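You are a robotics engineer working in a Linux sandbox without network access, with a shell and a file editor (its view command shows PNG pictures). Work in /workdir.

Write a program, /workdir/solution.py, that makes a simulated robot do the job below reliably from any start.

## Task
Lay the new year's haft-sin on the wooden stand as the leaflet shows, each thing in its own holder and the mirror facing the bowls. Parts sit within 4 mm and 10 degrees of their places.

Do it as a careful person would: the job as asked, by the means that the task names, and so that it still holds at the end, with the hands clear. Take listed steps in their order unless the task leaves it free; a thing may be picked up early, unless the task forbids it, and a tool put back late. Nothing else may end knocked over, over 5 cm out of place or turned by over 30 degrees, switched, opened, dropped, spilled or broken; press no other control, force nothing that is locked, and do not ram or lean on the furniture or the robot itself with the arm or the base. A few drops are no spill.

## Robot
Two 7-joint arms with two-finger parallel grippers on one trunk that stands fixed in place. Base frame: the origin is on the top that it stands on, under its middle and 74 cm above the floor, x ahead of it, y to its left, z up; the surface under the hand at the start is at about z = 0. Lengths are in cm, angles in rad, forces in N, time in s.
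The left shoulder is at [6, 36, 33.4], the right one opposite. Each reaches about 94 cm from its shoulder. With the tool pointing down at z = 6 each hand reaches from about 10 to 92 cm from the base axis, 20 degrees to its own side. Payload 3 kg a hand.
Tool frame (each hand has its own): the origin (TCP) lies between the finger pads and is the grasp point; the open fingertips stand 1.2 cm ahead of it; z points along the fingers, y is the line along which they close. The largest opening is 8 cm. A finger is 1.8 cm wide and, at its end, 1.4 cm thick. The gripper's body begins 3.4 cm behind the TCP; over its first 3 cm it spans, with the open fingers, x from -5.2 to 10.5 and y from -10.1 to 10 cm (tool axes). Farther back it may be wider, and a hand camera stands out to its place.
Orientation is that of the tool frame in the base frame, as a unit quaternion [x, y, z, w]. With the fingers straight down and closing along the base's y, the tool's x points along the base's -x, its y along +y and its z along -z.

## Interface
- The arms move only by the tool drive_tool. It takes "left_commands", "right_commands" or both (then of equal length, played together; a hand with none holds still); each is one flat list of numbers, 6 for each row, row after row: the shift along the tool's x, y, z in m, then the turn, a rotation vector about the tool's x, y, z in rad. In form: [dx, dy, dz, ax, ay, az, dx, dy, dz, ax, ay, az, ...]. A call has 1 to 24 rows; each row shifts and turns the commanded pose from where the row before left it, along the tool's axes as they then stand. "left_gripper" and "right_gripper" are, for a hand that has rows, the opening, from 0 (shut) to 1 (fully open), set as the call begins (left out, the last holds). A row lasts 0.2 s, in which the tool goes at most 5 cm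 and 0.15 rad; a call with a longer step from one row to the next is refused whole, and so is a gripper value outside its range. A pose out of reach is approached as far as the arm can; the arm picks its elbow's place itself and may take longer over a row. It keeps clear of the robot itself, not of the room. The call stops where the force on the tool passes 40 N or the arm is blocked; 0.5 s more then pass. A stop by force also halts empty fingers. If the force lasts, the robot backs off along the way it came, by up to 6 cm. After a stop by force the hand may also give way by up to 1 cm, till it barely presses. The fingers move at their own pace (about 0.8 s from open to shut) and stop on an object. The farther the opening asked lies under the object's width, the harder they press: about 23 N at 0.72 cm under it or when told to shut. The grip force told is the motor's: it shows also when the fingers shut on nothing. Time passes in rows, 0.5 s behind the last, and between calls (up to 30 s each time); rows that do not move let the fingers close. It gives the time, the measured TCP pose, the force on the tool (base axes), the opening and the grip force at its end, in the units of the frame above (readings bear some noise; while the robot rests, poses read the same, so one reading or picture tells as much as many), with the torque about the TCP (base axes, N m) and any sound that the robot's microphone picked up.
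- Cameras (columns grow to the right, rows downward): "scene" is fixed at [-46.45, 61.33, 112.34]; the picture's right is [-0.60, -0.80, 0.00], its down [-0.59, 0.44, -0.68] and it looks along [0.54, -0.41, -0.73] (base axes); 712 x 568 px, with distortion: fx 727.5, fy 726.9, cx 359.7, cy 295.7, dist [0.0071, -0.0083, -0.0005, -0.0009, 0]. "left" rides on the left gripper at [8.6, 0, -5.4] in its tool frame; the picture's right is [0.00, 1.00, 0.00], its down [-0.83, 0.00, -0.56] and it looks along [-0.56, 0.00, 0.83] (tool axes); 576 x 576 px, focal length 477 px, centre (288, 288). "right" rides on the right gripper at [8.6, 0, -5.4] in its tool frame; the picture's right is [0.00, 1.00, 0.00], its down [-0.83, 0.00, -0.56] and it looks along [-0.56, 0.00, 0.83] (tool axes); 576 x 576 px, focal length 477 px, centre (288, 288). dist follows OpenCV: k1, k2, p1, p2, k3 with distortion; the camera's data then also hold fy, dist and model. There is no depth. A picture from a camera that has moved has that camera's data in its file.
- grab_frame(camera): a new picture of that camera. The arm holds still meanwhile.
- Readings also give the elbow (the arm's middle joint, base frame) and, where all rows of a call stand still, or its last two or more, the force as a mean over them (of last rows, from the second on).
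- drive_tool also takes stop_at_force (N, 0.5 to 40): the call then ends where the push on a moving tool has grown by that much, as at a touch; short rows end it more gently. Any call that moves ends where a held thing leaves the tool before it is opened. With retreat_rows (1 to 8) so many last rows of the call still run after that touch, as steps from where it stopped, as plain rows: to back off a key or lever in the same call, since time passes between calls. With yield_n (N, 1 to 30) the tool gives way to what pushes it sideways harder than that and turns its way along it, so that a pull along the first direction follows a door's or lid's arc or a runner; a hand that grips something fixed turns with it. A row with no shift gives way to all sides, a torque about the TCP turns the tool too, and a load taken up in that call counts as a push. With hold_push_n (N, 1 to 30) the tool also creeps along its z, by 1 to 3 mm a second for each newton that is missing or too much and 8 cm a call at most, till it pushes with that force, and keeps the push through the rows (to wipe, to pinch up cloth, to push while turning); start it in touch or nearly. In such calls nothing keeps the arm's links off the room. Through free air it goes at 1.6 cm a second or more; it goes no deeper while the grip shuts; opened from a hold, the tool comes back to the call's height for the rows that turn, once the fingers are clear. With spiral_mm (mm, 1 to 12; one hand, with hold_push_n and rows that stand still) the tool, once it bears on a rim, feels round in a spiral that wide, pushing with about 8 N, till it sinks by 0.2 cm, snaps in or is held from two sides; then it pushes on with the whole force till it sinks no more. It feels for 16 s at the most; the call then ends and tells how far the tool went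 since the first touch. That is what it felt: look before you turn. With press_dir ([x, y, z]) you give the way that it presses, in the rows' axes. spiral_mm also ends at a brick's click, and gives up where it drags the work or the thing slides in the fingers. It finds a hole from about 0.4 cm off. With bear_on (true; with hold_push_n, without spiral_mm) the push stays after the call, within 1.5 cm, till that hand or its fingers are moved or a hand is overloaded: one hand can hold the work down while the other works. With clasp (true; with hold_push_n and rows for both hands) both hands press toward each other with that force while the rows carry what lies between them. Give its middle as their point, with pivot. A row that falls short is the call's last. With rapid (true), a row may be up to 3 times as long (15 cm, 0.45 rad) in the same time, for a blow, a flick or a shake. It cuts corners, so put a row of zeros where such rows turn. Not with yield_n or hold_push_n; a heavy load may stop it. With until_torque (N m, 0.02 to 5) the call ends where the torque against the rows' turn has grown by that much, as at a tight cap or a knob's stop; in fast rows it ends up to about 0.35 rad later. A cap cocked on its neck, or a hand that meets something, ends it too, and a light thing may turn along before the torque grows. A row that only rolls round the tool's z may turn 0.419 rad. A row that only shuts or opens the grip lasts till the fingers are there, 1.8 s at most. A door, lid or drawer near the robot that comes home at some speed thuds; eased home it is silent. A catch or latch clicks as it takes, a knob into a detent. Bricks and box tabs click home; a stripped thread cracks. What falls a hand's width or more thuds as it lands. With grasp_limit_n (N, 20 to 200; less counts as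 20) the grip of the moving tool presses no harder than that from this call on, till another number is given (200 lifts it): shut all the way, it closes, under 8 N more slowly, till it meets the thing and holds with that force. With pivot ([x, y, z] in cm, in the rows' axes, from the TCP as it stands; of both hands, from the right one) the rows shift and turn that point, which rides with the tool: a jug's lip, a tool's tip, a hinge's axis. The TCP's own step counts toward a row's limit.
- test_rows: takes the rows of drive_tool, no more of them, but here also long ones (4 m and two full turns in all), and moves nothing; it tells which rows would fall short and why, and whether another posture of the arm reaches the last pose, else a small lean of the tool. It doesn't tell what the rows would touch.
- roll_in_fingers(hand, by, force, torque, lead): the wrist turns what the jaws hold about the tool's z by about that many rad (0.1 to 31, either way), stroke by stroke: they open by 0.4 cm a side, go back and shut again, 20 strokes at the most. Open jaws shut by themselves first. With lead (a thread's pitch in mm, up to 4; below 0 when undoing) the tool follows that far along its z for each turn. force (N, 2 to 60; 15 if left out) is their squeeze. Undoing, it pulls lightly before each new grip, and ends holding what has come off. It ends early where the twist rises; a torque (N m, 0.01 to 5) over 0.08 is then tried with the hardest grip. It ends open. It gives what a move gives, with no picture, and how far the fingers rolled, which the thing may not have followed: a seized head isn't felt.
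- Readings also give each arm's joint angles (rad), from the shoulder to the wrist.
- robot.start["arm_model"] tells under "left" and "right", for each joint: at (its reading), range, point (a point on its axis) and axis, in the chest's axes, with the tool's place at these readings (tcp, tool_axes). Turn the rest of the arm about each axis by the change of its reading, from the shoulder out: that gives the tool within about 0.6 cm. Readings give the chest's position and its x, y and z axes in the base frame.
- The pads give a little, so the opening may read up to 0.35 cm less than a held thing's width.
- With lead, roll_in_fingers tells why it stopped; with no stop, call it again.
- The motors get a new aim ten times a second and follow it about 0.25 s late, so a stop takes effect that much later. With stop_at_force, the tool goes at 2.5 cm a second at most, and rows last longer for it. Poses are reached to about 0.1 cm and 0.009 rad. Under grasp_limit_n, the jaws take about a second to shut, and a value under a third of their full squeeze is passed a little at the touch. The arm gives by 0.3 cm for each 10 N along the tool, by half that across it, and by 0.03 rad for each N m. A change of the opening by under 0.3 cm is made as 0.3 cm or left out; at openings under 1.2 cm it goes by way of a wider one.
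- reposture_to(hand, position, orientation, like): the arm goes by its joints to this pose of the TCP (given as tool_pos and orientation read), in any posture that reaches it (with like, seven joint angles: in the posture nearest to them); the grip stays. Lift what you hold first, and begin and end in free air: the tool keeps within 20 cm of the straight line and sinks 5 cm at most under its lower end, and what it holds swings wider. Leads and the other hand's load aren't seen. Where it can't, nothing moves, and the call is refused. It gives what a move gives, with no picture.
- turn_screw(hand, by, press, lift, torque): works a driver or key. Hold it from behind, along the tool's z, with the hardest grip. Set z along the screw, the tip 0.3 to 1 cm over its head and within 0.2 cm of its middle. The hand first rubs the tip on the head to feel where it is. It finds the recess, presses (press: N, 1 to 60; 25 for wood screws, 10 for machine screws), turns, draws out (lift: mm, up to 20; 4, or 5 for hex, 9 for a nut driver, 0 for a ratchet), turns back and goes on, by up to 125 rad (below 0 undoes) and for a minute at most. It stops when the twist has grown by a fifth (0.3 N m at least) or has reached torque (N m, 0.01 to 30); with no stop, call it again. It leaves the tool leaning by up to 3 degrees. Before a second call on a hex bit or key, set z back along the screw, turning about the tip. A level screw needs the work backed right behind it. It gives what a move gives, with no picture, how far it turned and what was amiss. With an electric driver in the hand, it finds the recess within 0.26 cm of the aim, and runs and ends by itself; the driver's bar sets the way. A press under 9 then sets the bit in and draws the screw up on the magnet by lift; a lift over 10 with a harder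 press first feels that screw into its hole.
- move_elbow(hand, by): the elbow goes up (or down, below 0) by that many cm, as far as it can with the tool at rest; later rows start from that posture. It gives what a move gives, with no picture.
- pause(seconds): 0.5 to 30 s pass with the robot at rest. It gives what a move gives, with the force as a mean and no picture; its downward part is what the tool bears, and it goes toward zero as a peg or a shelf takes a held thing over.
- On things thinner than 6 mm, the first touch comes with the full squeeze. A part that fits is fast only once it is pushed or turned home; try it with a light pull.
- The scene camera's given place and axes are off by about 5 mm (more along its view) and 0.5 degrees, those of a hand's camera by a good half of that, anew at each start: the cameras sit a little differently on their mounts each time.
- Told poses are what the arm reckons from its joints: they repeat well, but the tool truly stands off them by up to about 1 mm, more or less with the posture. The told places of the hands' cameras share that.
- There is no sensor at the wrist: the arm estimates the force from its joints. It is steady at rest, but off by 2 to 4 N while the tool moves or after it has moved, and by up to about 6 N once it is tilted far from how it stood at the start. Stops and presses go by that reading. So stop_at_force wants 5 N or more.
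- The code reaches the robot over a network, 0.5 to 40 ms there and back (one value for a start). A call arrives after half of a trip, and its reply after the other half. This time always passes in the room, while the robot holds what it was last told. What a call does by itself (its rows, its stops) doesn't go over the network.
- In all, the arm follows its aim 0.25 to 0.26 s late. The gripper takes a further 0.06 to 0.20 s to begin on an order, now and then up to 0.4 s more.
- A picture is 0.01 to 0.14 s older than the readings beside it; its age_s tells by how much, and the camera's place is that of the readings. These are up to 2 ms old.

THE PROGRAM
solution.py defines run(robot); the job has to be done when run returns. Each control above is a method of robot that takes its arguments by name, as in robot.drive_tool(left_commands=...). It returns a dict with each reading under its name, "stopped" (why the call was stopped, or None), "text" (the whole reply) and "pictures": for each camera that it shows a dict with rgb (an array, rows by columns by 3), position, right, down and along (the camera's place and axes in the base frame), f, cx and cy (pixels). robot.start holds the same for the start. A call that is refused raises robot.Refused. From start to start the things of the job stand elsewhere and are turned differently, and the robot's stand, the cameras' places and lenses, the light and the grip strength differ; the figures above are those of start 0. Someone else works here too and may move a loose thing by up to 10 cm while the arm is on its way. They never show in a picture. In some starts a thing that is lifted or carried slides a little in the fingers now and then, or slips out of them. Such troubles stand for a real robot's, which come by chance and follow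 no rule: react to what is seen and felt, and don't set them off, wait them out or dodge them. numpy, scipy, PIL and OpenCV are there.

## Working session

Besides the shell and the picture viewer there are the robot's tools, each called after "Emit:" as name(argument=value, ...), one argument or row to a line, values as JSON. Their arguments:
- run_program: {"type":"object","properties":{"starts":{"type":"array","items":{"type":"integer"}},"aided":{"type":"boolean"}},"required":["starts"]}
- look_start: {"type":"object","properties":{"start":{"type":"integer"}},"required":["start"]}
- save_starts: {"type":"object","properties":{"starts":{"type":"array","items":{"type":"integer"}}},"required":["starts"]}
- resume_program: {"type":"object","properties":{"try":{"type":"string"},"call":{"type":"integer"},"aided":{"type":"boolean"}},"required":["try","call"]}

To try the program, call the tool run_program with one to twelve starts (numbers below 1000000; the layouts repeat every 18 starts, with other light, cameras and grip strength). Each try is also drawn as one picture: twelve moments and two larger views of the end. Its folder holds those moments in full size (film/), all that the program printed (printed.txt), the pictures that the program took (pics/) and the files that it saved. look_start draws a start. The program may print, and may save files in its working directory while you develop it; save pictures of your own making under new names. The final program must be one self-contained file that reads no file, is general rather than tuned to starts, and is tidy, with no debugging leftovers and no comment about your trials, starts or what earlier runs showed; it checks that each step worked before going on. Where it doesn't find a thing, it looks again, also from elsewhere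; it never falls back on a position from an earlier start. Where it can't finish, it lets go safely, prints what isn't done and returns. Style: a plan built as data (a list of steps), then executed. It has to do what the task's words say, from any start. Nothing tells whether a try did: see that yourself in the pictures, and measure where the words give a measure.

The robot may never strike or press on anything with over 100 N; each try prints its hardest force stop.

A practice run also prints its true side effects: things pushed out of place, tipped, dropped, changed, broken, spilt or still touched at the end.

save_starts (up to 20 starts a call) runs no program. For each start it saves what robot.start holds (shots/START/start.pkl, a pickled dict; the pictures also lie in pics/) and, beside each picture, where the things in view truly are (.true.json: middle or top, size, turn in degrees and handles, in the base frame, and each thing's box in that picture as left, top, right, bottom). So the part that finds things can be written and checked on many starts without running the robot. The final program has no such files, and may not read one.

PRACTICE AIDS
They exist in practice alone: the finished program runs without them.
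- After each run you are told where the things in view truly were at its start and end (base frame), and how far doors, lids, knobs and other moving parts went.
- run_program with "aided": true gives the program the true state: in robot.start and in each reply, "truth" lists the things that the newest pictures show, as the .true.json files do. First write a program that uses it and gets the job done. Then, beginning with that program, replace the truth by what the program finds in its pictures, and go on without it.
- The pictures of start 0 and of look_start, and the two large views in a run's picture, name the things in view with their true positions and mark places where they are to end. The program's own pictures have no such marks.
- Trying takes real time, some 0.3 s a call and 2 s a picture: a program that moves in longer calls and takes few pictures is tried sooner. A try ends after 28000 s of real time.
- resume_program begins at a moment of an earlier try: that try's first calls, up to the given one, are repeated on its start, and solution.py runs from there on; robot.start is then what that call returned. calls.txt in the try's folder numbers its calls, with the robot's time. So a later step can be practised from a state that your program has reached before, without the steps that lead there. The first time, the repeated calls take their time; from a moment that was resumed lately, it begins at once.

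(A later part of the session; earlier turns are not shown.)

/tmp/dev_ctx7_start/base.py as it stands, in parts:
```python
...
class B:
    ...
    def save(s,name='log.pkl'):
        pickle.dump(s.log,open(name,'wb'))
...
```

View /workdir/runs/043_start203/film.png

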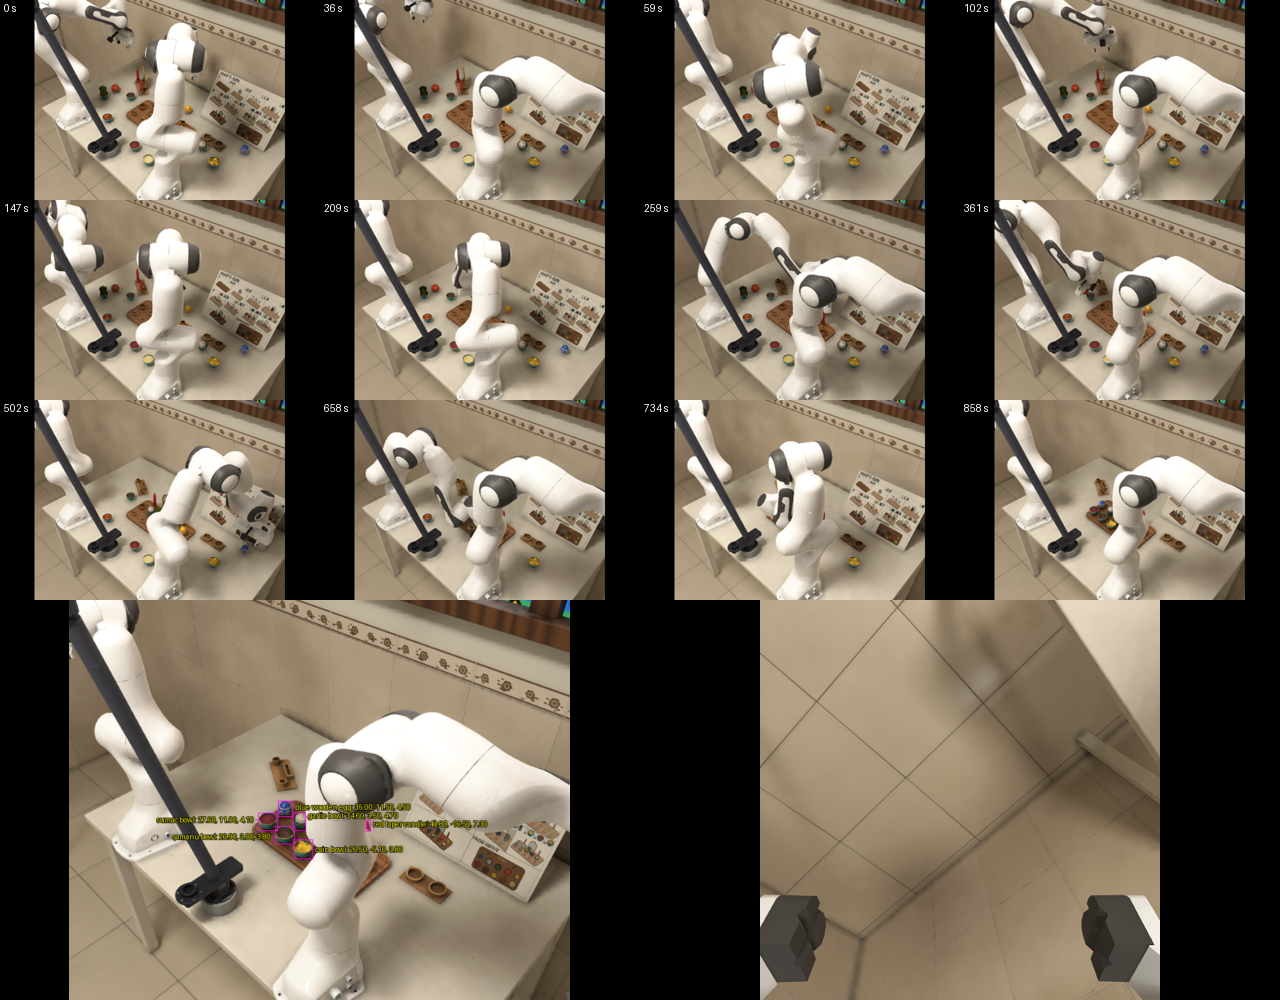

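```bash
cd /workdir/runs/043_start203 && ls | head; ls pics | tail -12; tail -12 calls.txt | cut -c1-160
```

```text
calls.txt
film
film.png
pics
printed.txt
solution.py
540_right.json
540_right.png
543_right.json
543_right.png
546_right.json
546_right.png
552_right.json
552_right.png
555_right.json
555_right.png
558_right.json
558_right.png
498 833.8 s pause
499 833.8 s grab_frame
500 837.1 s reposture_to
501 838.1 s pause
502 838.2 s grab_frame
503 840.2 s reposture_to
504 841.2 s pause
505 841.2 s grab_frame
506 850.4 s reposture_to
507 852.1 s reposture_to
508 855.0 s reposture_to
509 857.8 s reposture_to
```

```bash
cd /workdir/runs/043_start203 && python3 - <<'E'
from PIL import Image
import glob
fs=sorted(glob.glob('pics/*.png'))[-6:]
ims=[Image.open(f).convert('RGB') for f in fs]
W=Image.new('RGB',(576*3,576*2))
for i,im in enumerate(ims): W.paste(im,((i%3)*576,(i//3)*576))
W.save('/workdir/dev/a.png'); print(fs)
E
```

```text
['pics/540_right.png', 'pics/543_right.png', 'pics/546_right.png', 'pics/552_right.png', 'pics/555_right.png', 'pics/558_right.png']
```

View /workdir/dev/a.png

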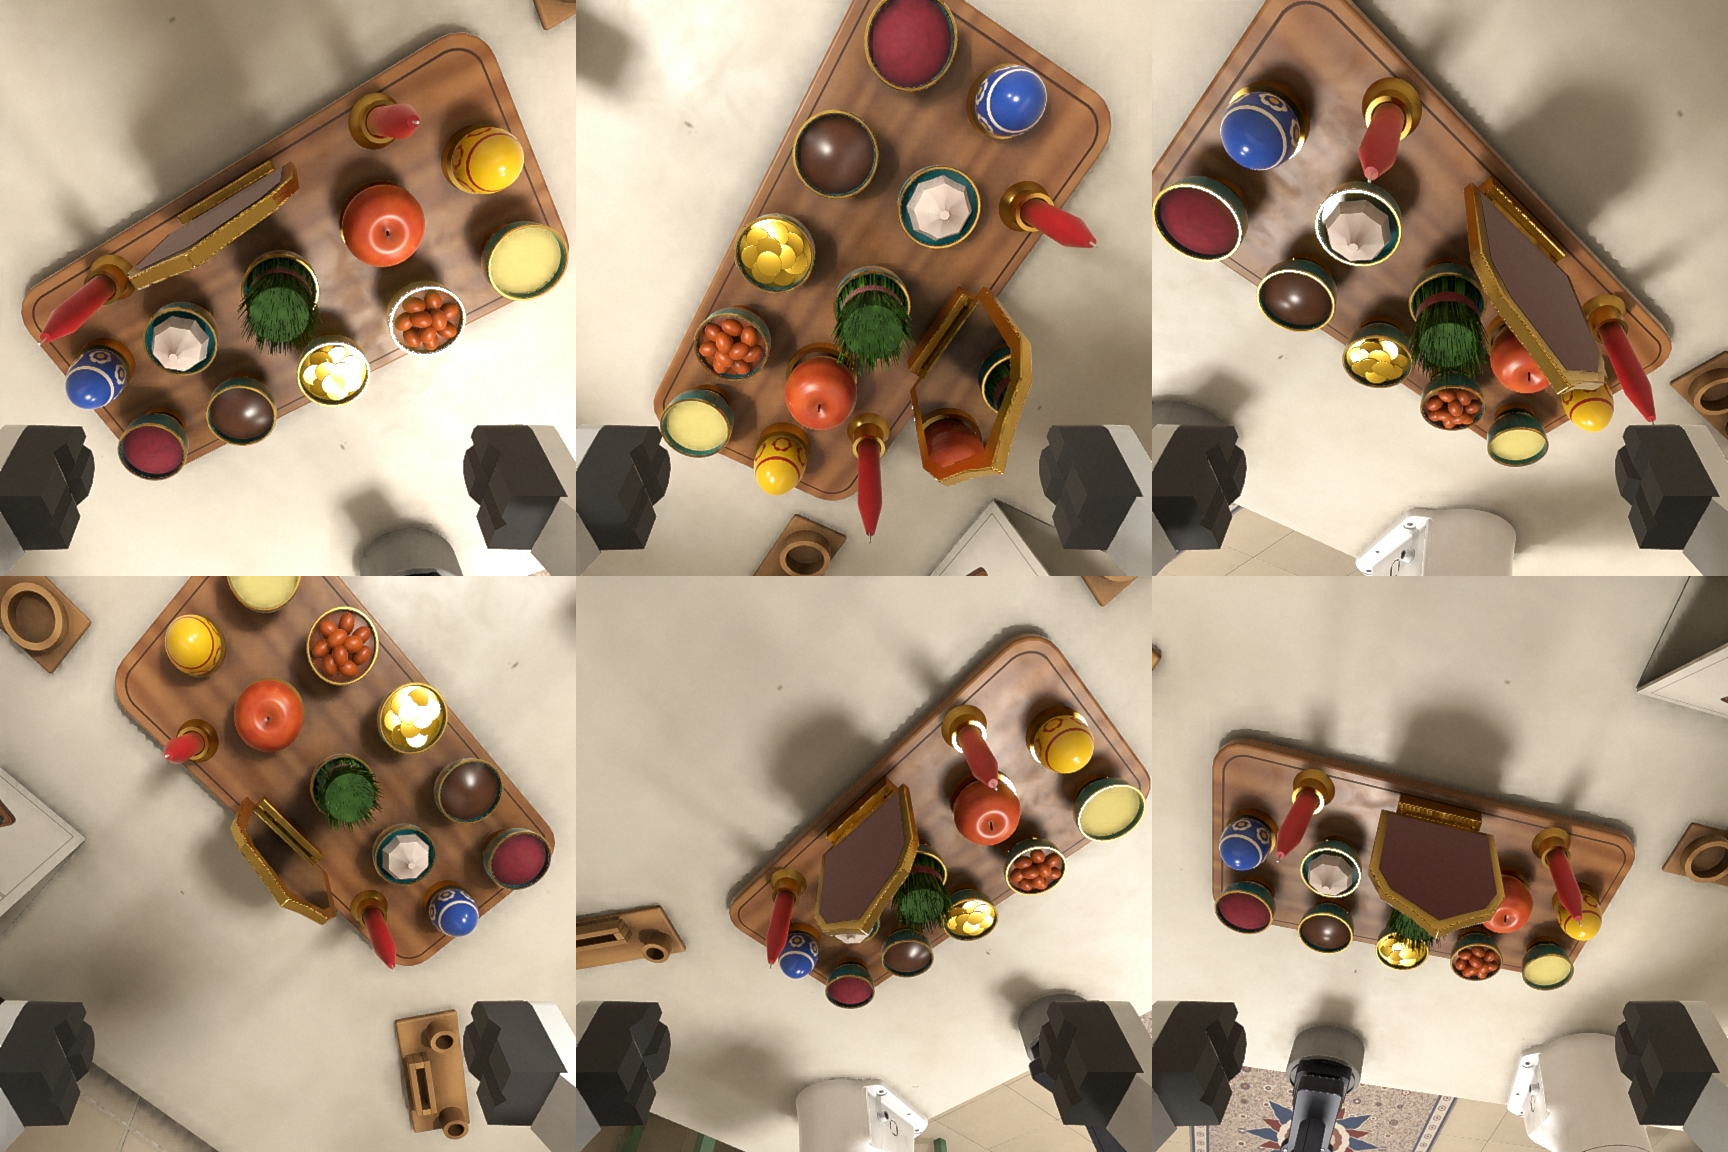

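Emit:
run_program(
  starts=[206,207,208,209,210,211],
)

```text
start 206: the program ran to its end; ended at 916 s after 534 calls; force stops 0; side effects: none; picture: runs/044_start206/film.png
truly, at the start (base frame, cm): sumac bowl middle [15.5, -67.3, 2.3], turned 118.0 degrees; samanu bowl middle [24.1, 25.6, 2.0], turned -133.0 degrees; coin bowl middle [30.7, -69.8, 2.0], turned -56.0 degrees; vinegar bowl middle [50.1, -37.2, 1.8], turned 76.0 degrees; garlic bowl middle [21.5, -52.1, 2.9], turned 41.0 degrees; wheatgrass bowl middle [65.5, -6.4, 4.4], turned 50.0 degrees; small apple middle [33.4, 14.6, 2.6], turned 105.0 degrees; brass mirror middle [44.1, 14.0, 9.1], turned -87.0 degrees; red taper candle middle [40.7, 20.3, 6.3], turned -87.0 degrees; blue wooden egg middle [34.3, -45.6, 2.7], turned 36.0 degrees; red taper candle middle [41.4, 7.3, 6.3], turned -87.0 degrees; yellow wooden egg middle [50.9, -47.3, 2.7], turned -96.0 degrees; leaflet middle [65.6, -45.1, 13.3], turned -88.0 degrees; egg rest middle [43.0, -51.5, 1.0], turned -90.0 degrees; candle holder middle [42.3, 13.9, 1.4], turned -87.0 degrees; wooden stand middle [33.2, -20.0, 2.1], turned -90.0 degrees
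truly, at the end (base frame, cm): oleaster bowl middle [26.9, -28.0, 4.2], turned -24.0 degrees; vinegar bowl middle [27.4, -36.0, 3.6], turned 78.0 degrees; wheatgrass bowl middle [34.2, -19.9, 6.2], turned 30.0 degrees; small apple middle [34.5, -28.5, 4.4], turned 21.0 degrees; yellow wooden egg middle [35.0, -36.5, 4.5], turned -16.0 degrees

start 207: the program ran to its end; ended at 1036 s after 634 calls; force stops 0; side effects: none; picture: runs/044_start207/film.png
truly, at the start (base frame, cm): sumac bowl middle [16.7, -9.6, 2.3], turned 170.0 degrees; samanu bowl middle [28.7, 41.4, 2.0], turned -35.0 degrees; coin bowl middle [32.5, -18.0, 2.0], turned -67.0 degrees; oleaster bowl middle [12.7, 16.0, 2.4], turned -20.0 degrees; vinegar bowl middle [14.5, 6.1, 1.8], turned 105.0 degrees; garlic bowl middle [50.8, 1.2, 2.9], turned 166.0 degrees; wheatgrass bowl middle [22.0, 59.3, 4.4], turned -140.0 degrees; small apple middle [37.7, 46.2, 2.6], turned 165.0 degrees; brass mirror middle [57.5, 42.4, 9.1], turned -77.0 degrees; red taper candle middle [53.1, 48.0, 6.3], turned -77.0 degrees; blue wooden egg middle [49.7, 20.5, 2.7], turned -8.0 degrees; red taper candle middle [56.0, 35.4, 6.3], turned -77.0 degrees; yellow wooden egg middle [2.7, -21.7, 2.7], turned -156.0 degrees; wooden stand middle [33.2, 10.0, 2.1], turned -90.0 degrees; leaflet middle [62.7, -27.1, 13.3], turned -96.0 degrees; candle holder middle [55.7, 42.0, 1.4], turned -77.0 degrees
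truly, at the end (base frame, cm): sumac bowl middle [27.5, 26.0, 4.1], turned 109.0 degrees; samanu bowl middle [26.8, 18.0, 3.8], turned -75.0 degrees; coin bowl middle [26.5, 10.1, 3.8], turned -58.0 degrees; oleaster bowl middle [26.8, 2.0, 4.2], turned -57.0 degrees; vinegar bowl middle [27.6, -6.1, 3.6], turned 81.0 degrees; garlic bowl middle [34.5, 18.6, 4.7], turned 162.0 degrees; wheatgrass bowl middle [34.3, 10.0, 6.2], turned 20.0 degrees; small apple middle [34.6, 1.6, 4.4], turned 25.0 degrees; brass mirror middle [41.2, 10.0, 10.1], turned -90.0 degrees; red taper candle middle [40.8, -1.5, 7.3], turned -134.0 degrees; blue wooden egg middle [35.0, 26.6, 4.5], turned -57.0 degrees; red taper candle middle [40.8, 21.5, 7.3], turned -97.0 degrees; yellow wooden egg middle [35.1, -6.5, 4.5], turned 82.0 degrees

start 208: the program ran to its end; ended at 754 s after 480 calls; force stops 0; side effects: none; picture: runs/044_start208/film.png
truly, at the start (base frame, cm): sumac bowl middle [16.6, -23.4, 2.3], turned -80.0 degrees; samanu bowl middle [21.6, 35.2, 2.0], turned 59.0 degrees; coin bowl middle [40.7, -59.5, 2.0], turned 96.0 degrees; oleaster bowl middle [32.9, 43.5, 2.4], turned -33.0 degrees; vinegar bowl middle [12.9, -6.9, 1.8], turned -101.0 degrees; garlic bowl middle [31.9, -56.2, 2.9], turned 3.0 degrees; small apple middle [35.9, 29.4, 2.6], turned 115.0 degrees; brass mirror middle [54.3, 20.9, 9.1], turned -73.0 degrees; red taper candle middle [49.6, 26.3, 6.3], turned -73.0 degrees; blue wooden egg middle [49.1, -10.2, 2.7], turned 2.0 degrees; red taper candle middle [53.4, 13.9, 6.3], turned -73.0 degrees; yellow wooden egg middle [24.7, -41.4, 2.7], turned -8.0 degrees; candle holder middle [52.6, 20.4, 1.4], turned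 -73.0 degrees; leaflet middle [65.6, -40.6, 13.3], turned -87.0 degrees; wooden stand middle [33.2, -10.0, 2.1], turned -90.0 degrees; egg rest middle [43.0, -41.5, 1.0], turned -90.0 degrees
truly, at the end (base frame, cm): sumac bowl middle [27.5, 6.0, 4.1], turned -88.0 degrees; samanu bowl middle [26.7, -2.0, 3.8], turned -104.0 degrees; coin bowl middle [26.4, -10.0, 3.8], turned -26.0 degrees; oleaster bowl middle [26.7, -18.0, 4.2], turned 74.0 degrees; vinegar bowl middle [27.4, -26.0, 3.6], turned -21.0 degrees; garlic bowl middle [34.4, -1.5, 4.7], turned -149.0 degrees; wheatgrass bowl middle [34.1, -10.0, 6.2], turned 166.0 degrees; small apple middle [34.4, -18.4, 4.4], turned 111.0 degrees; brass mirror middle [41.2, -10.0, 10.1], turned -90.0 degrees; red taper candle middle [40.8, -21.5, 7.3], turned -149.0 degrees; yellow wooden egg middle [35.0, -26.5, 4.5], turned -44.0 degrees

start 209: the program ran to its end; ended at 1127 s after 675 calls; force stops 0; side effects: none; picture: runs/044_start209/film.png
truly, at the start (base frame, cm): sumac bowl middle [14.0, -19.7, 2.3], turned -90.0 degrees; samanu bowl middle [13.5, 6.5, 2.0], turned -18.0 degrees; coin bowl middle [22.8, -48.3, 2.0], turned -1.0 degrees; oleaster bowl middle [15.9, -6.1, 2.4], turned 30.0 degrees; vinegar bowl middle [36.7, -65.5, 1.8], turned 129.0 degrees; wheatgrass bowl middle [28.5, 7.6, 4.4], turned 47.0 degrees; small apple middle [30.3, 19.2, 2.6], turned -143.0 degrees; brass mirror middle [49.1, 11.3, 9.1], turned -84.0 degrees; red taper candle middle [45.4, 17.4, 6.3], turned -84.0 degrees; blue wooden egg middle [49.6, -57.7, 2.7], turned -33.0 degrees; red taper candle middle [46.8, 4.5, 6.3], turned -84.0 degrees; yellow wooden egg middle [48.2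, -25.7, 2.7], turned -61.0 degrees; leaflet middle [65.1, -39.0, 13.3], turned -90.0 degrees; egg rest middle [43.0, -51.5, 1.0], turned -90.0 degrees; candle holder middle [47.3, 11.1, 1.4], turned -84.0 degrees; wooden stand middle [33.2, -20.0, 2.1], turned -90.0 degrees
truly, at the end (base frame, cm): sumac bowl middle [27.4, -4.0, 4.1], turned -38.0 degrees; samanu bowl middle [26.8, -11.9, 3.8], turned -14.0 degrees; coin bowl middle [26.5, -20.0, 3.8], turned -102.0 degrees; oleaster bowl middle [26.8, -28.1, 4.2], turned 55.0 degrees; vinegar bowl middle [27.6, -36.0, 3.6], turned 146.0 degrees; garlic bowl middle [34.4, -11.5, 4.7], turned -133.0 degrees; wheatgrass bowl middle [34.2, -19.9, 6.2], turned -175.0 degrees; small apple middle [34.4, -28.5, 4.4], turned 133.0 degrees; brass mirror middle [41.1, -20.0, 10.1], turned -90.0 degrees; red taper candle middle [40.8, -31.5, 7.3], turned -123.0 degrees; blue wooden egg middle [34.9, -3.4, 4.5], turned 41.0 degrees; red taper candle middle [40.8, -8.6, 7.3], turned -104.0 degrees; yellow wooden egg middle [35.1, -36.6, 4.5], turned -145.0 degrees

start 210: the program ran to its end; ended at 830 s after 534 calls; force stops 0; side effects: none; picture: runs/044_start210/film.png
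truly, at the start (base frame, cm): sumac bowl middle [32.4, -35.2, 2.3], turned -35.0 degrees; samanu bowl middle [29.3, 29.1, 2.0], turned -13.0 degrees; coin bowl middle [38.7, -46.6, 2.0], turned 133.0 degrees; oleaster bowl middle [9.9, 8.1, 2.4], turned 2.0 degrees; vinegar bowl middle [15.6, -47.1, 1.8], turned 13.0 degrees; garlic bowl middle [16.8, -20.5, 2.9], turned 62.0 degrees; wheatgrass bowl middle [10.1, -1.2, 4.4], turned -75.0 degrees; small apple middle [32.4, 43.1, 2.6], turned -139.0 degrees; brass mirror middle [55.1, 20.1, 9.1], turned -111.0 degrees; red taper candle middle [54.7, 27.3, 6.3], turned -111.0 degrees; blue wooden egg middle [28.1, -25.6, 2.7], turned 16.0 degrees; red taper candle middle [50.0, 15.2, 6.3], turned -111.0 degrees; yellow wooden egg middle [49.9, -21.3, 2.7], turned 15.0 degrees; leaflet middle [65.9, -22.6, 13.3], turned -88.0 degrees; candle holder middle [53.5, 20.8, 1.4], turned -111.0 degrees; egg rest middle [43.0, -31.5, 1.0], turned -90.0 degrees
truly, at the end (base frame, cm): sumac bowl middle [27.5, 16.0, 4.1], turned -95.0 degrees; samanu bowl middle [26.9, 8.0, 3.8], turned -101.0 degrees; coin bowl middle [26.5, 0.0, 3.8], turned -167.0 degrees; oleaster bowl middle [26.9, -8.0, 4.2], turned 34.0 degrees; vinegar bowl middle [27.6, -16.1, 3.6], turned -167.0 degrees; garlic bowl middle [34.5, 8.3, 4.7], turned 159.0 degrees; wheatgrass bowl middle [34.3, 0.0, 6.2], turned 169.0 degrees; small apple middle [34.5, -8.5, 4.4], turned 46.0 degrees; brass mirror middle [41.2, -0.1, 10.1], turned -90.0 degrees; red taper candle middle [40.8, -11.6, 7.3], turned -147.0 degrees; blue wooden egg middle [35.0, 16.5, 4.5], turned 63.0 degrees; red taper candle middle [40.8, 11.4, 7.3], turned -109.0 degrees; yellow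 wooden egg middle [35.0, -16.6, 4.5], turned -59.0 degrees

start 211: the program ran to its end; ended at 1210 s after 736 calls; force stops 0; side effects: none; picture: runs/044_start211/film.png
truly, at the start (base frame, cm): sumac bowl middle [17.5, 3.5, 2.3], turned 65.0 degrees; samanu bowl middle [15.0, 16.1, 2.0], turned -126.0 degrees; oleaster bowl middle [25.3, 35.5, 2.4], turned -94.0 degrees; vinegar bowl middle [30.4, -24.6, 1.8], turned 15.0 degrees; garlic bowl middle [14.3, -16.3, 2.9], turned 106.0 degrees; wheatgrass bowl middle [53.9, 24.9, 4.4], turned -15.0 degrees; small apple middle [25.0, 60.0, 2.6], turned -156.0 degrees; brass mirror middle [42.9, 44.9, 9.1], turned -58.0 degrees; red taper candle middle [36.9, 48.7, 6.3], turned -58.0 degrees; blue wooden egg middle [16.4, -5.8, 2.7], turned 112.0 degrees; red taper candle middle [43.8, 37.8, 6.3], turned -58.0 degrees; yellow wooden egg middle [49.2, -6.2, 2.7], turned 167.0 degrees; candle holder middle [41.3, 43.9, 1.4], turned -58.0 degrees; wooden stand middle [33.2, 10.0, 2.1], turned -90.0 degrees; leaflet middle [65.0, -17.9, 13.3], turned -86.0 degrees; egg rest middle [43.0, -21.5, 1.0], turned -90.0 degrees
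truly, at the end (base frame, cm): sumac bowl middle [27.6, 25.9, 4.1], turned 45.0 degrees; samanu bowl middle [26.9, 17.9, 3.8], turned -90.0 degrees; coin bowl middle [26.3, 10.0, 3.8], turned 122.0 degrees; oleaster bowl middle [26.9, 2.0, 4.2], turned 105.0 degrees; vinegar bowl middle [27.5, -6.1, 3.6], turned 18.0 degrees; garlic bowl middle [34.5, 18.4, 4.7], turned 150.0 degrees; wheatgrass bowl middle [34.3, 9.9, 6.2], turned 125.0 degrees; small apple middle [34.6, 1.4, 4.4], turned 4.0 degrees; brass mirror middle [41.2, 9.9, 10.1], turned -90.0 degrees; red taper candle middle [40.8, -1.5, 7.3], turned 165.0 degrees; blue wooden egg middle [35.0, 26.5, 4.5], turned 92.0 degrees; red taper candle middle [40.8, 21.4, 7.3], turned -83.0 degrees; yellow wooden egg middle [35.0, -6.6, 4.6], turned 71.0 degrees
```

```bash
cd /workdir; for d in runs/044_*; do echo "== $d: $(cat $d/printed.txt)"; done; python3 - <<'E'
from PIL import Image
import glob
W=Image.new('RGB',(576*3,576*2))
for r,s in enumerate((206,208)):
    fs=sorted(glob.glob(f'runs/044_start{s}/pics/*.png'))
    fs=[fs[-5],fs[-3],fs[-1]]
    print(fs)
    for i,f in enumerate(fs): W.paste(Image.open(f).convert('RGB'),(i*576,r*576))
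W.save('dev/a.png')
E
```

```text
== runs/044_start206: 
== runs/044_start207: 
== runs/044_start208: 
== runs/044_start209: 
== runs/044_start210: 
== runs/044_start211: 
['runs/044_start206/pics/571_right.png', 'runs/044_start206/pics/578_right.png', 'runs/044_start206/pics/584_right.png']
['runs/044_start208/pics/513_right.png', 'runs/044_start208/pics/521_right.png', 'runs/044_start208/pics/527_right.png']
```

View /workdir/dev/a.png

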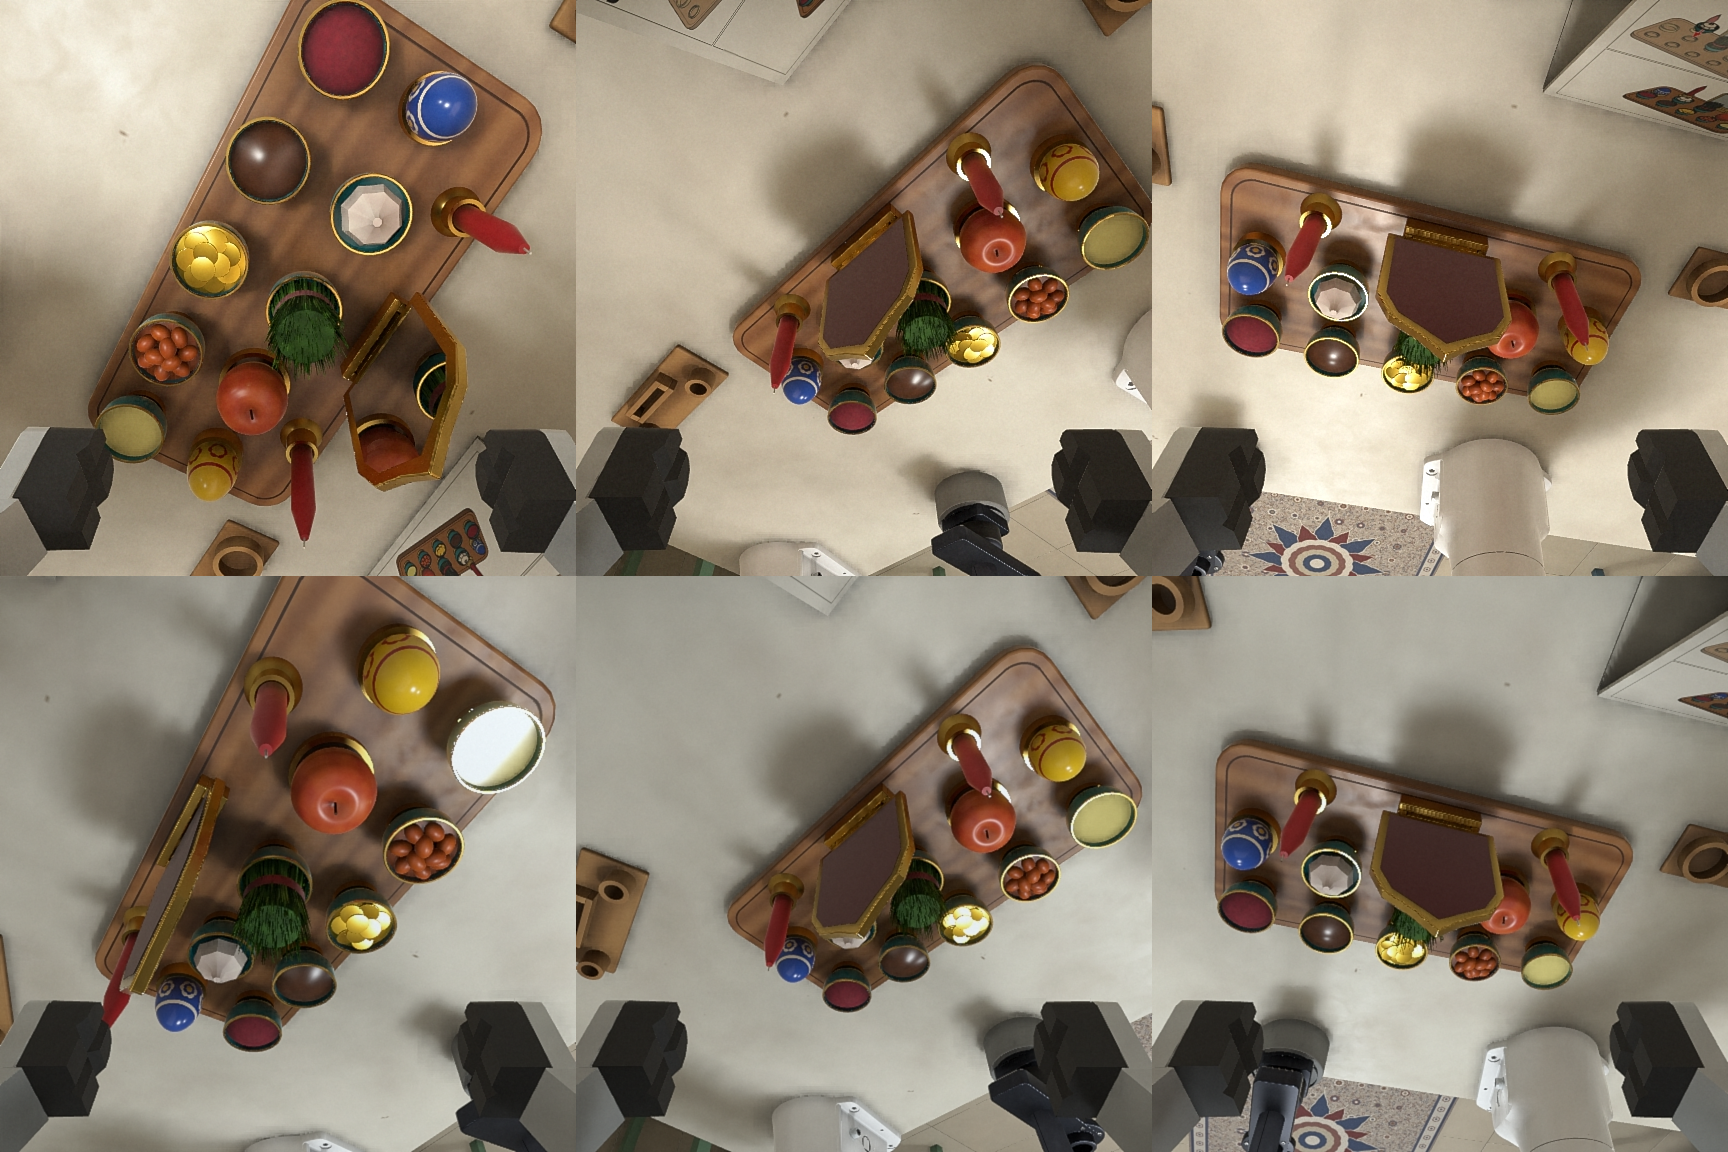

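```bash
cd /workdir && cat dev/p7_job.py
```

```text
# ------------------------------------------------------------------------------ doing the job

HOVER = 2.5                        # of a foot over its holder, where both are measured
TOUCH, BUMP = 6.0, 10.0            # forces in N that end a move: one that seeks a touch, one that shouldn't
SEAT_TRIES = [(0, 0), (0, 0), (1, 0), (-1, 0), (0, 1), (0, -1),      # in leeways, across and along the jaws
              (1, 1), (-1, -1), (1, -1), (-1, 1), (2, 0), (-2, 0)]
FAR_SLIDE = (0.8, 0.15, 0.7, 0.04, 0.15, 0.04)         # how far a thing may have slid in the jaws
SAG = 5.0                          # how much lower it may hang once the jaws have caught it again
ATTEMPTS = 14                      # for each step of the plan
IN_PLACE = (0.3, 0.37)             # how far a laid thing may be off: at first, and once it was laid anew
UPRIGHT = 8 * DEG


class Job(Scene):
    """Takes the things to their holders."""

    def __init__(self, robot):
        super().__init__(robot)
        self.attempts, self.layings, self.shifts = Counter(), Counter(), Counter()

    def goal(self, holder):
        return self.named("stand").frame @ pose((HOLDERS[holder].x, HOLDERS[holder].y, STAND_TOP))

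    def undone(self):
        return [step for step in PLAN if all(thing.holder != step["holder"] for thing in self.things)]

    def forget_balks(self):
        for arm in self.arms:
            arm.chain.balks.clear()

    def line_up(self, thing, goal):
        """Bring a hand over the thing, in a posture from which it can reach the goal; gives its route."""
        doubted = []
        for _ in range(5):
            planned = [other.middle for other in self.things]
            for route in (route for margin in (0.0, WARY)
                          for route in varied(plan_routes(self.arms, thing, goal, self.things, margin))):
                self.take_over(route.arm)
                if self.travel(route.arm, route.joints) and route.arm.can_follow(route.path):
                    break
            else:
                return None
            gone = [other for other in self.refresh(picture(route.arm)) if other not in doubted]
            doubted += gone
            self.recount(gone)
            if self.missing(MOVABLE):
                raise Trouble(f"the {self.missing(MOVABLE)[0]} is not where it was seen")
            if not gone and np.abs(np.subtract([other.middle for other in self.things], planned)).max() < 0.8:
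                return route
        raise Trouble(f"the things round the {thing.name} keep moving")

    def pick(self, route, thing):
        """Grasp the thing; gives its frame in the tool's."""
        arm, hold, yaw = route.arm, route.hold, route.carry[0, 3]
        come_down(arm, backed(hold.tool(thing, yaw), ENTRY), hold.gap)
        seen = remeasured([picture(arm)], thing, self.things, 0.4)
        if not seen.there:
            self.lose(thing, thing.middle)
            raise Trouble(f"the {thing.name} is not under the hand")
        thing.frame, thing.holder = seen.frame, None
        grasp = hold.tool(thing, yaw)
        arm.move([backed(grasp, ENTRY - 1)])
        try:
            arm.move([grasp], stop_at_force=BUMP)
            arm.set_gap(0)
            check_grip(arm, thing)
        except Trouble:
            self.lose(thing, thing.middle)
            let_go(arm, hold)
            raise
        return hold.held(thing, arm.tool)

    def watch(self, arm, thing, count):
        """Up to this many views by the other hand of what this one holds, low and along the jaws."""
        watcher = self.other(arm)
        screens = [ball(point, 0.5) for point in moved(arm.tool, HAND_BODY)]
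        screens += [ball(*one) for one in zip(arm.chain.balls(arm.joints[None])[1][0], LINK_RADII)]
        outlooks = self.outlooks(watcher, thing.place + 1.5 * UP, (24, 30, 38, 46), (0, 10, 20, 30), screens)
        outlooks.sort(key=lambda one: one.cost - 14 * (one.along @ arm.tool[:3, 1]) ** 2)
        return self.views_from(watcher, outlooks, count, apart=28 * DEG)

    def sight_in_hand(self, arm, thing, held, goal, watched):
        """Measure the held thing against the stand; gives its frame in the tool's, and the goal.

        The grasp tells its height better than views do, unless both hands' show that it has slid.
        """
        thing.frame = arm.tool @ held
        views = self.watch(arm, thing, watched) if watched else []
        check_grip(arm, thing)
        own = picture(arm)
        tool, shift = own.tool, self.stand_shift(own, goal)
        for view in views:
            view.screens += [part for part in (*own.screens, moved(tool, HAND_BODY))
                             if view.depth(part).min() < view.depth(tool[:3, 3])]
            view.told = shift @ np.linalg.inv(self.stand_shift(view, goal)) @ view.told
        thing.frame = tool @ held
        seen = measured([own, *views], thing, self.things, thing.kind.slide, level(tool))
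        seen.frame = shifted(seen.frame, (thing.middle - seen.middle) * UP)
        guesses = [replace(thing, frame=shifted(thing.frame, -sag * UP))
                   for sag in ([0] if thing.kind.stout else np.arange(0, SAG - 1, 1.2)) if views]
        slid = max((measured([own, *views], guess, self.things, FAR_SLIDE, level(tool)) for guess in guesses),
                   key=lambda one: one.agreed, default=seen)
        thing.frame = slid.frame if slid.agreed > seen.agreed + 0.25 else seen.frame
        return np.linalg.inv(tool) @ thing.frame, shift @ goal

    def setting(self, route, thing, held, goal):
        """The tool pose, turned as little as may be, that sets what it holds at the goal.

        Where that is tight the hand goes round the thing, or leaves it askew to settle by itself.
        """
        arm, kind, carried = route.arm, thing.kind, route.arm.tool @ held
        turn = (turn_onto(carried[:3, 2], goal[:3, 2]) if kind.round
                else carried[:3, :3] @ turn_between(carried, goal))
        ways = list(product(np.arange(-24, 25, 4) * DEG if kind.round else [0], (1, 0.5, 0)))
        tools = np.array([pose(turn=yaw * UP) @ pose(turn=share * turn) @ arm.tool for yaw, share in ways])
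        tools = shifted(tools, goal[:3, 3] - (tools @ held)[:, :3, 3])
        solids = [TABLE] + [solid for other in self.things if other is not thing for solid in other.solids()]
        postures, reached = arm.chain.follow(np.tile(arm.joints, (len(tools), 1)), tools[:, None])
        links = arm.chain.room(postures[:, 0], [], WALL, solids)[1]
        askew = np.linalg.norm(turn) * (25 if kind.stout else 400)
        costs = (squeeze(hand_room(tools, route.hold.gap, solids), -0.15, 0.8) + squeeze(links, 0, 2)
                 + 9 * ~reached + [4 * abs(yaw) + (1 - share) * askew for yaw, share in ways])
        if costs.min() == np.inf:
            raise Trouble(f"the hand has no room to set the {thing.name} down as it holds it")
        return tools[np.argmin(costs)]

    def seat(self, route, thing, grasped, holder):
        """Lower the thing into the holder; where it does not go in, lift it, look again and try anew."""
        arm, kind, rim = route.arm, thing.kind, HOLDERS[holder].top - STAND_TOP
        held, seen = grasped, self.goal(holder)
        for tried, aside in enumerate(SEAT_TRIES):
            arm.move([shifted(self.setting(route, thing, held, seen), (rim + HOVER) * UP)], stride=2.0)
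            watched = min(kind.watched + tried, 2)
            held, seen = self.sight_in_hand(arm, thing, grasped, self.goal(holder), watched)
            aim = shifted(seen, kind.leeway * level(arm.tool)[:3, :2] @ aside)
            arm.move([shifted(self.setting(route, thing, held, aim), (rim + HOVER - 0.5) * UP)], stride=0.8)
            seated = insert(arm, shifted(arm.tool, aim[:3, 3] - (arm.tool @ held)[:3, 3]), rim, kind.footed)
            check_grip(arm, thing)
            thing.frame = arm.tool @ held
            if seated:
                return
            arm.move([shifted(arm.tool, UP)])
        raise Trouble(f"the {thing.name} does not go down into its place")

    def bring(self, route, thing, holder=None):
        """Take the thing into the holder, or else to the table; after trouble put back what is held."""
        arm, way = route.arm, tool_pose(route.carry)
        held = self.pick(route, thing)
        grasp, origin = arm.tool, thing.frame
        try:
            arm.move([at_height(grasp, way[0, 2, 3])], stride=1.5)
            check_grip(arm, thing)
            arm.move(way, stride=3.0, swing=0.1)
            check_grip(arm, thing)
            if holder:
                self.seat(route, thing, held, holder)
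            else:
                set_down(arm, [], route.release)
                check_grip(arm, thing)
                thing.frame = route.release @ held
        except Trouble:
            arm.call("pause", seconds=1)
            self.take_over(arm)
            if arm.gap > 0.3:
                nearest = np.argmin(np.linalg.norm(way[:, :2, 3] - arm.tool[:2, 3], axis=1))
                back = shifted(way[nearest::-1], SAG * UP)
                set_down(arm, [at_height(arm.tool, back[0, 2, 3]), *back], grasp)
                thing.frame = origin
                let_go(arm, route.hold)
            else:
                self.lose(thing, arm.tool[:3, 3])
                self.forget_balks()
            raise
        self.forget_balks()
        self.take_over(arm)
        if lies(origin) and not holder:
            self.lose(thing, thing.middle)
        let_go(arm, route.hold)

    def sits(self, thing, holder, views, spread):
        """Whether the views, each set right by the stand, show the thing in the holder."""
        if not views:
            return False
        goal = self.goal(holder)
        for view in views:
            view.told = np.linalg.inv(self.stand_shift(view, goal)) @ view.told
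        thing.frame, wanted = goal, replace(thing, frame=goal).middle
        seen = measured(views, thing, self.things, spread, pose(wanted))
        thing.frame, thing.quality = faced(views, seen), seen.quality
        off = thing.middle - wanted
        return (seen.there and max(np.hypot(*off[:2]), abs(off[2])) < IN_PLACE[self.layings[holder] > 1]
                and np.linalg.norm(turn_between(goal, thing.frame)) < UPRIGHT)

    def check(self, thing, holder, views):
        """Whether the thing sits in the holder; where the views leave a doubt, look round it."""
        thing.frame = self.goal(holder)
        laid = (self.sits(thing, holder, views, (0.3, 0.3, 0, 0.03, 0.03, 0)) and thing.quality > 0.8
                or self.sits(thing, holder, self.look_round(thing.middle, 3), (0.6, 0.6, 0.5, 0.12, 0.12, 0)))
        thing.holder = holder if laid else None
        return laid

    def push_free(self, thing):
        """Push the thing into the open with shut fingers, if they can get behind it; gives its shift."""
        for arm, joints, first, last in islice(pushes(self.arms, thing, self.things), 8):
            entry = backed(first, ENTRY)
            self.take_over(arm)
            if self.travel(arm, joints) and arm.can_follow([entry, first, last, way_out(last)[-1]]):
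                come_down(arm, entry, 0.0)
                arm.drive([first, last], stride=1.0, stop_at_force=BUMP)
                arm.move([backed(arm.tool, ENTRY)], stride=1.0)
                return last[:3, 3] - first[:3, 3]
        return np.zeros(3)

    def make_way(self, thing, goal):
        """Set the thing, or one in its way, down where that frees a route to the goal; or else push it."""
        for mover, spot in islice(detours(self.arms, thing, goal, self.things, self.shifts), 4):
            route = self.line_up(mover, spot)
            if route:
                self.shifts[mover.name] += lies(spot)
                return self.bring(route, mover)
        self.lose(thing, thing.middle + self.push_free(thing))
        self.forget_balks()
        raise Trouble(f"no arm can take the {thing.name} to its place from where it was")

    def attempt(self, name, holder):
        """Try once to get a thing of this kind into the holder, or to clear the way for that."""
        self.find_lost()
        goal = self.goal(holder)
        thing = min((thing for thing in self.things if thing.name == name and not thing.holder),
                    key=lambda thing: np.linalg.norm(thing.place - goal[:3, 3]) - 1e3 * lies(thing.frame))
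        if np.linalg.norm(thing.place - goal[:3, 3]) < IN_PLACE[1] and tilt(thing.frame) < UPRIGHT:
            found = thing.frame
            if self.check(thing, holder, []):
                return
            thing.frame = found
        route = None if toppled(thing) else self.line_up(thing, goal)
        if not route:
            return self.make_way(thing, goal)
        self.bring(route, thing, holder)
        self.layings[holder] += 1
        if not self.check(thing, holder, [picture(route.arm)]):
            self.lose(thing, goal[:3, 3])

    def inspect(self):
        """Look over the stand and the loose things, and strike out what no longer sits in its holder."""
        views = self.review_stand(4)
        self.recount(self.loose(), views)
        self.find_lost()
        for thing in [thing for thing in self.things if thing.holder]:
            showing = [view for view in views if view.shows(thing, self.things) > 0.5]
            if not self.check(thing, thing.holder, showing):
                self.lose(thing, thing.middle)

    def execute(self):
        """Work at the first step of the plan that isn't done; inspect after trouble and at the end."""
        while self.undone():
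            step = self.undone()[0]
            self.attempts[step["holder"]] += 1
            if self.attempts[step["holder"]] > ATTEMPTS:
                raise DeadEnd(f"the {step['thing']} does not come to sit in the {step['holder']}")
            try:
                self.attempt(step["thing"], step["holder"])
            except Trouble:
                self.inspect()
            else:
                if not self.undone():
                    self.inspect()


def level(tool):
    """A level frame at the TCP, with y along the jaws."""
    return pose(tool[:3, 3], np.arctan2(-tool[0, 1], tool[1, 1]) * UP)


def check_grip(arm, thing):
    widest = thing.kind.width + (1.3 if thing.kind.cradled and lies(thing.frame) else 0.4)
    if not 0.88 * thing.kind.width < arm.gap < widest:
        raise Trouble(f"the fingers do not hold the {thing.name} as they should")


def come_down(arm, entry, gap):
    """Lower the empty hand to a pose, gently where it could meet something that was put there meanwhile."""
    arm.move([at_height(entry, TRAVEL_HEIGHT), at_height(entry, max(entry[2, 3], 13.0))], gap=gap)
    arm.move([entry], stop_at_force=BUMP)


def insert(arm, tool, rim, footed):
    """Lower the hand gently to a pose; tells whether its load came to stand there and not on the rim."""
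    def height():
        return (arm.tool[2, 3] - tool[2, 3]) / rim

    touched = any(arm.drive([shifted(tool, z * UP)], stride=stride, stop_at_force=TOUCH)
                  for z, stride in ((rim + 0.3, 0.4), (-0.8, (rim + 1.3) / 23), (-1.6, 0.1)))
    if touched and footed and 0.3 < height() < 1.2:
        sank = arm.drive([arm.tool], hold_push_n=3, spiral_mm=5, press_dir=(-UP @ tool[:3, :3]).tolist())
        return height() < (0.55 if sank else 0.3)
    return touched and height() < 0.3


def set_down(arm, way, tool):
    """Take the hand along a way to just over a pose, and lower it till what it holds touches."""
    arm.drive([*way, shifted(tool, (SAG + 1) * UP)], stride=2.0, swing=0.1)
    arm.drive([at_height(arm.tool, tool[2, 3] - 1)], stride=0.2, stop_at_force=TOUCH)


def let_go(arm, hold):
    """Open the fingers a little, so that the thing settles between them, then wide, and draw them back."""
    arm.set_gap(arm.gap + 0.47)
    arm.set_gap(hold.gap)
    arm.move([backed(arm.tool, ENTRY)], stride=1.0)


def run(robot):
    job = Job(robot)
    try:
        job.survey()
        job.execute()
    except (Trouble, DeadEnd) as reason:
        print(f"Stopped: {reason}.")
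    for arm in job.arms:
        job.travel(arm, PARKED)
    for step in job.undone():
        print(f"Not done: step {step['step']}, the {step['thing']} into the {step['holder']}.")
```

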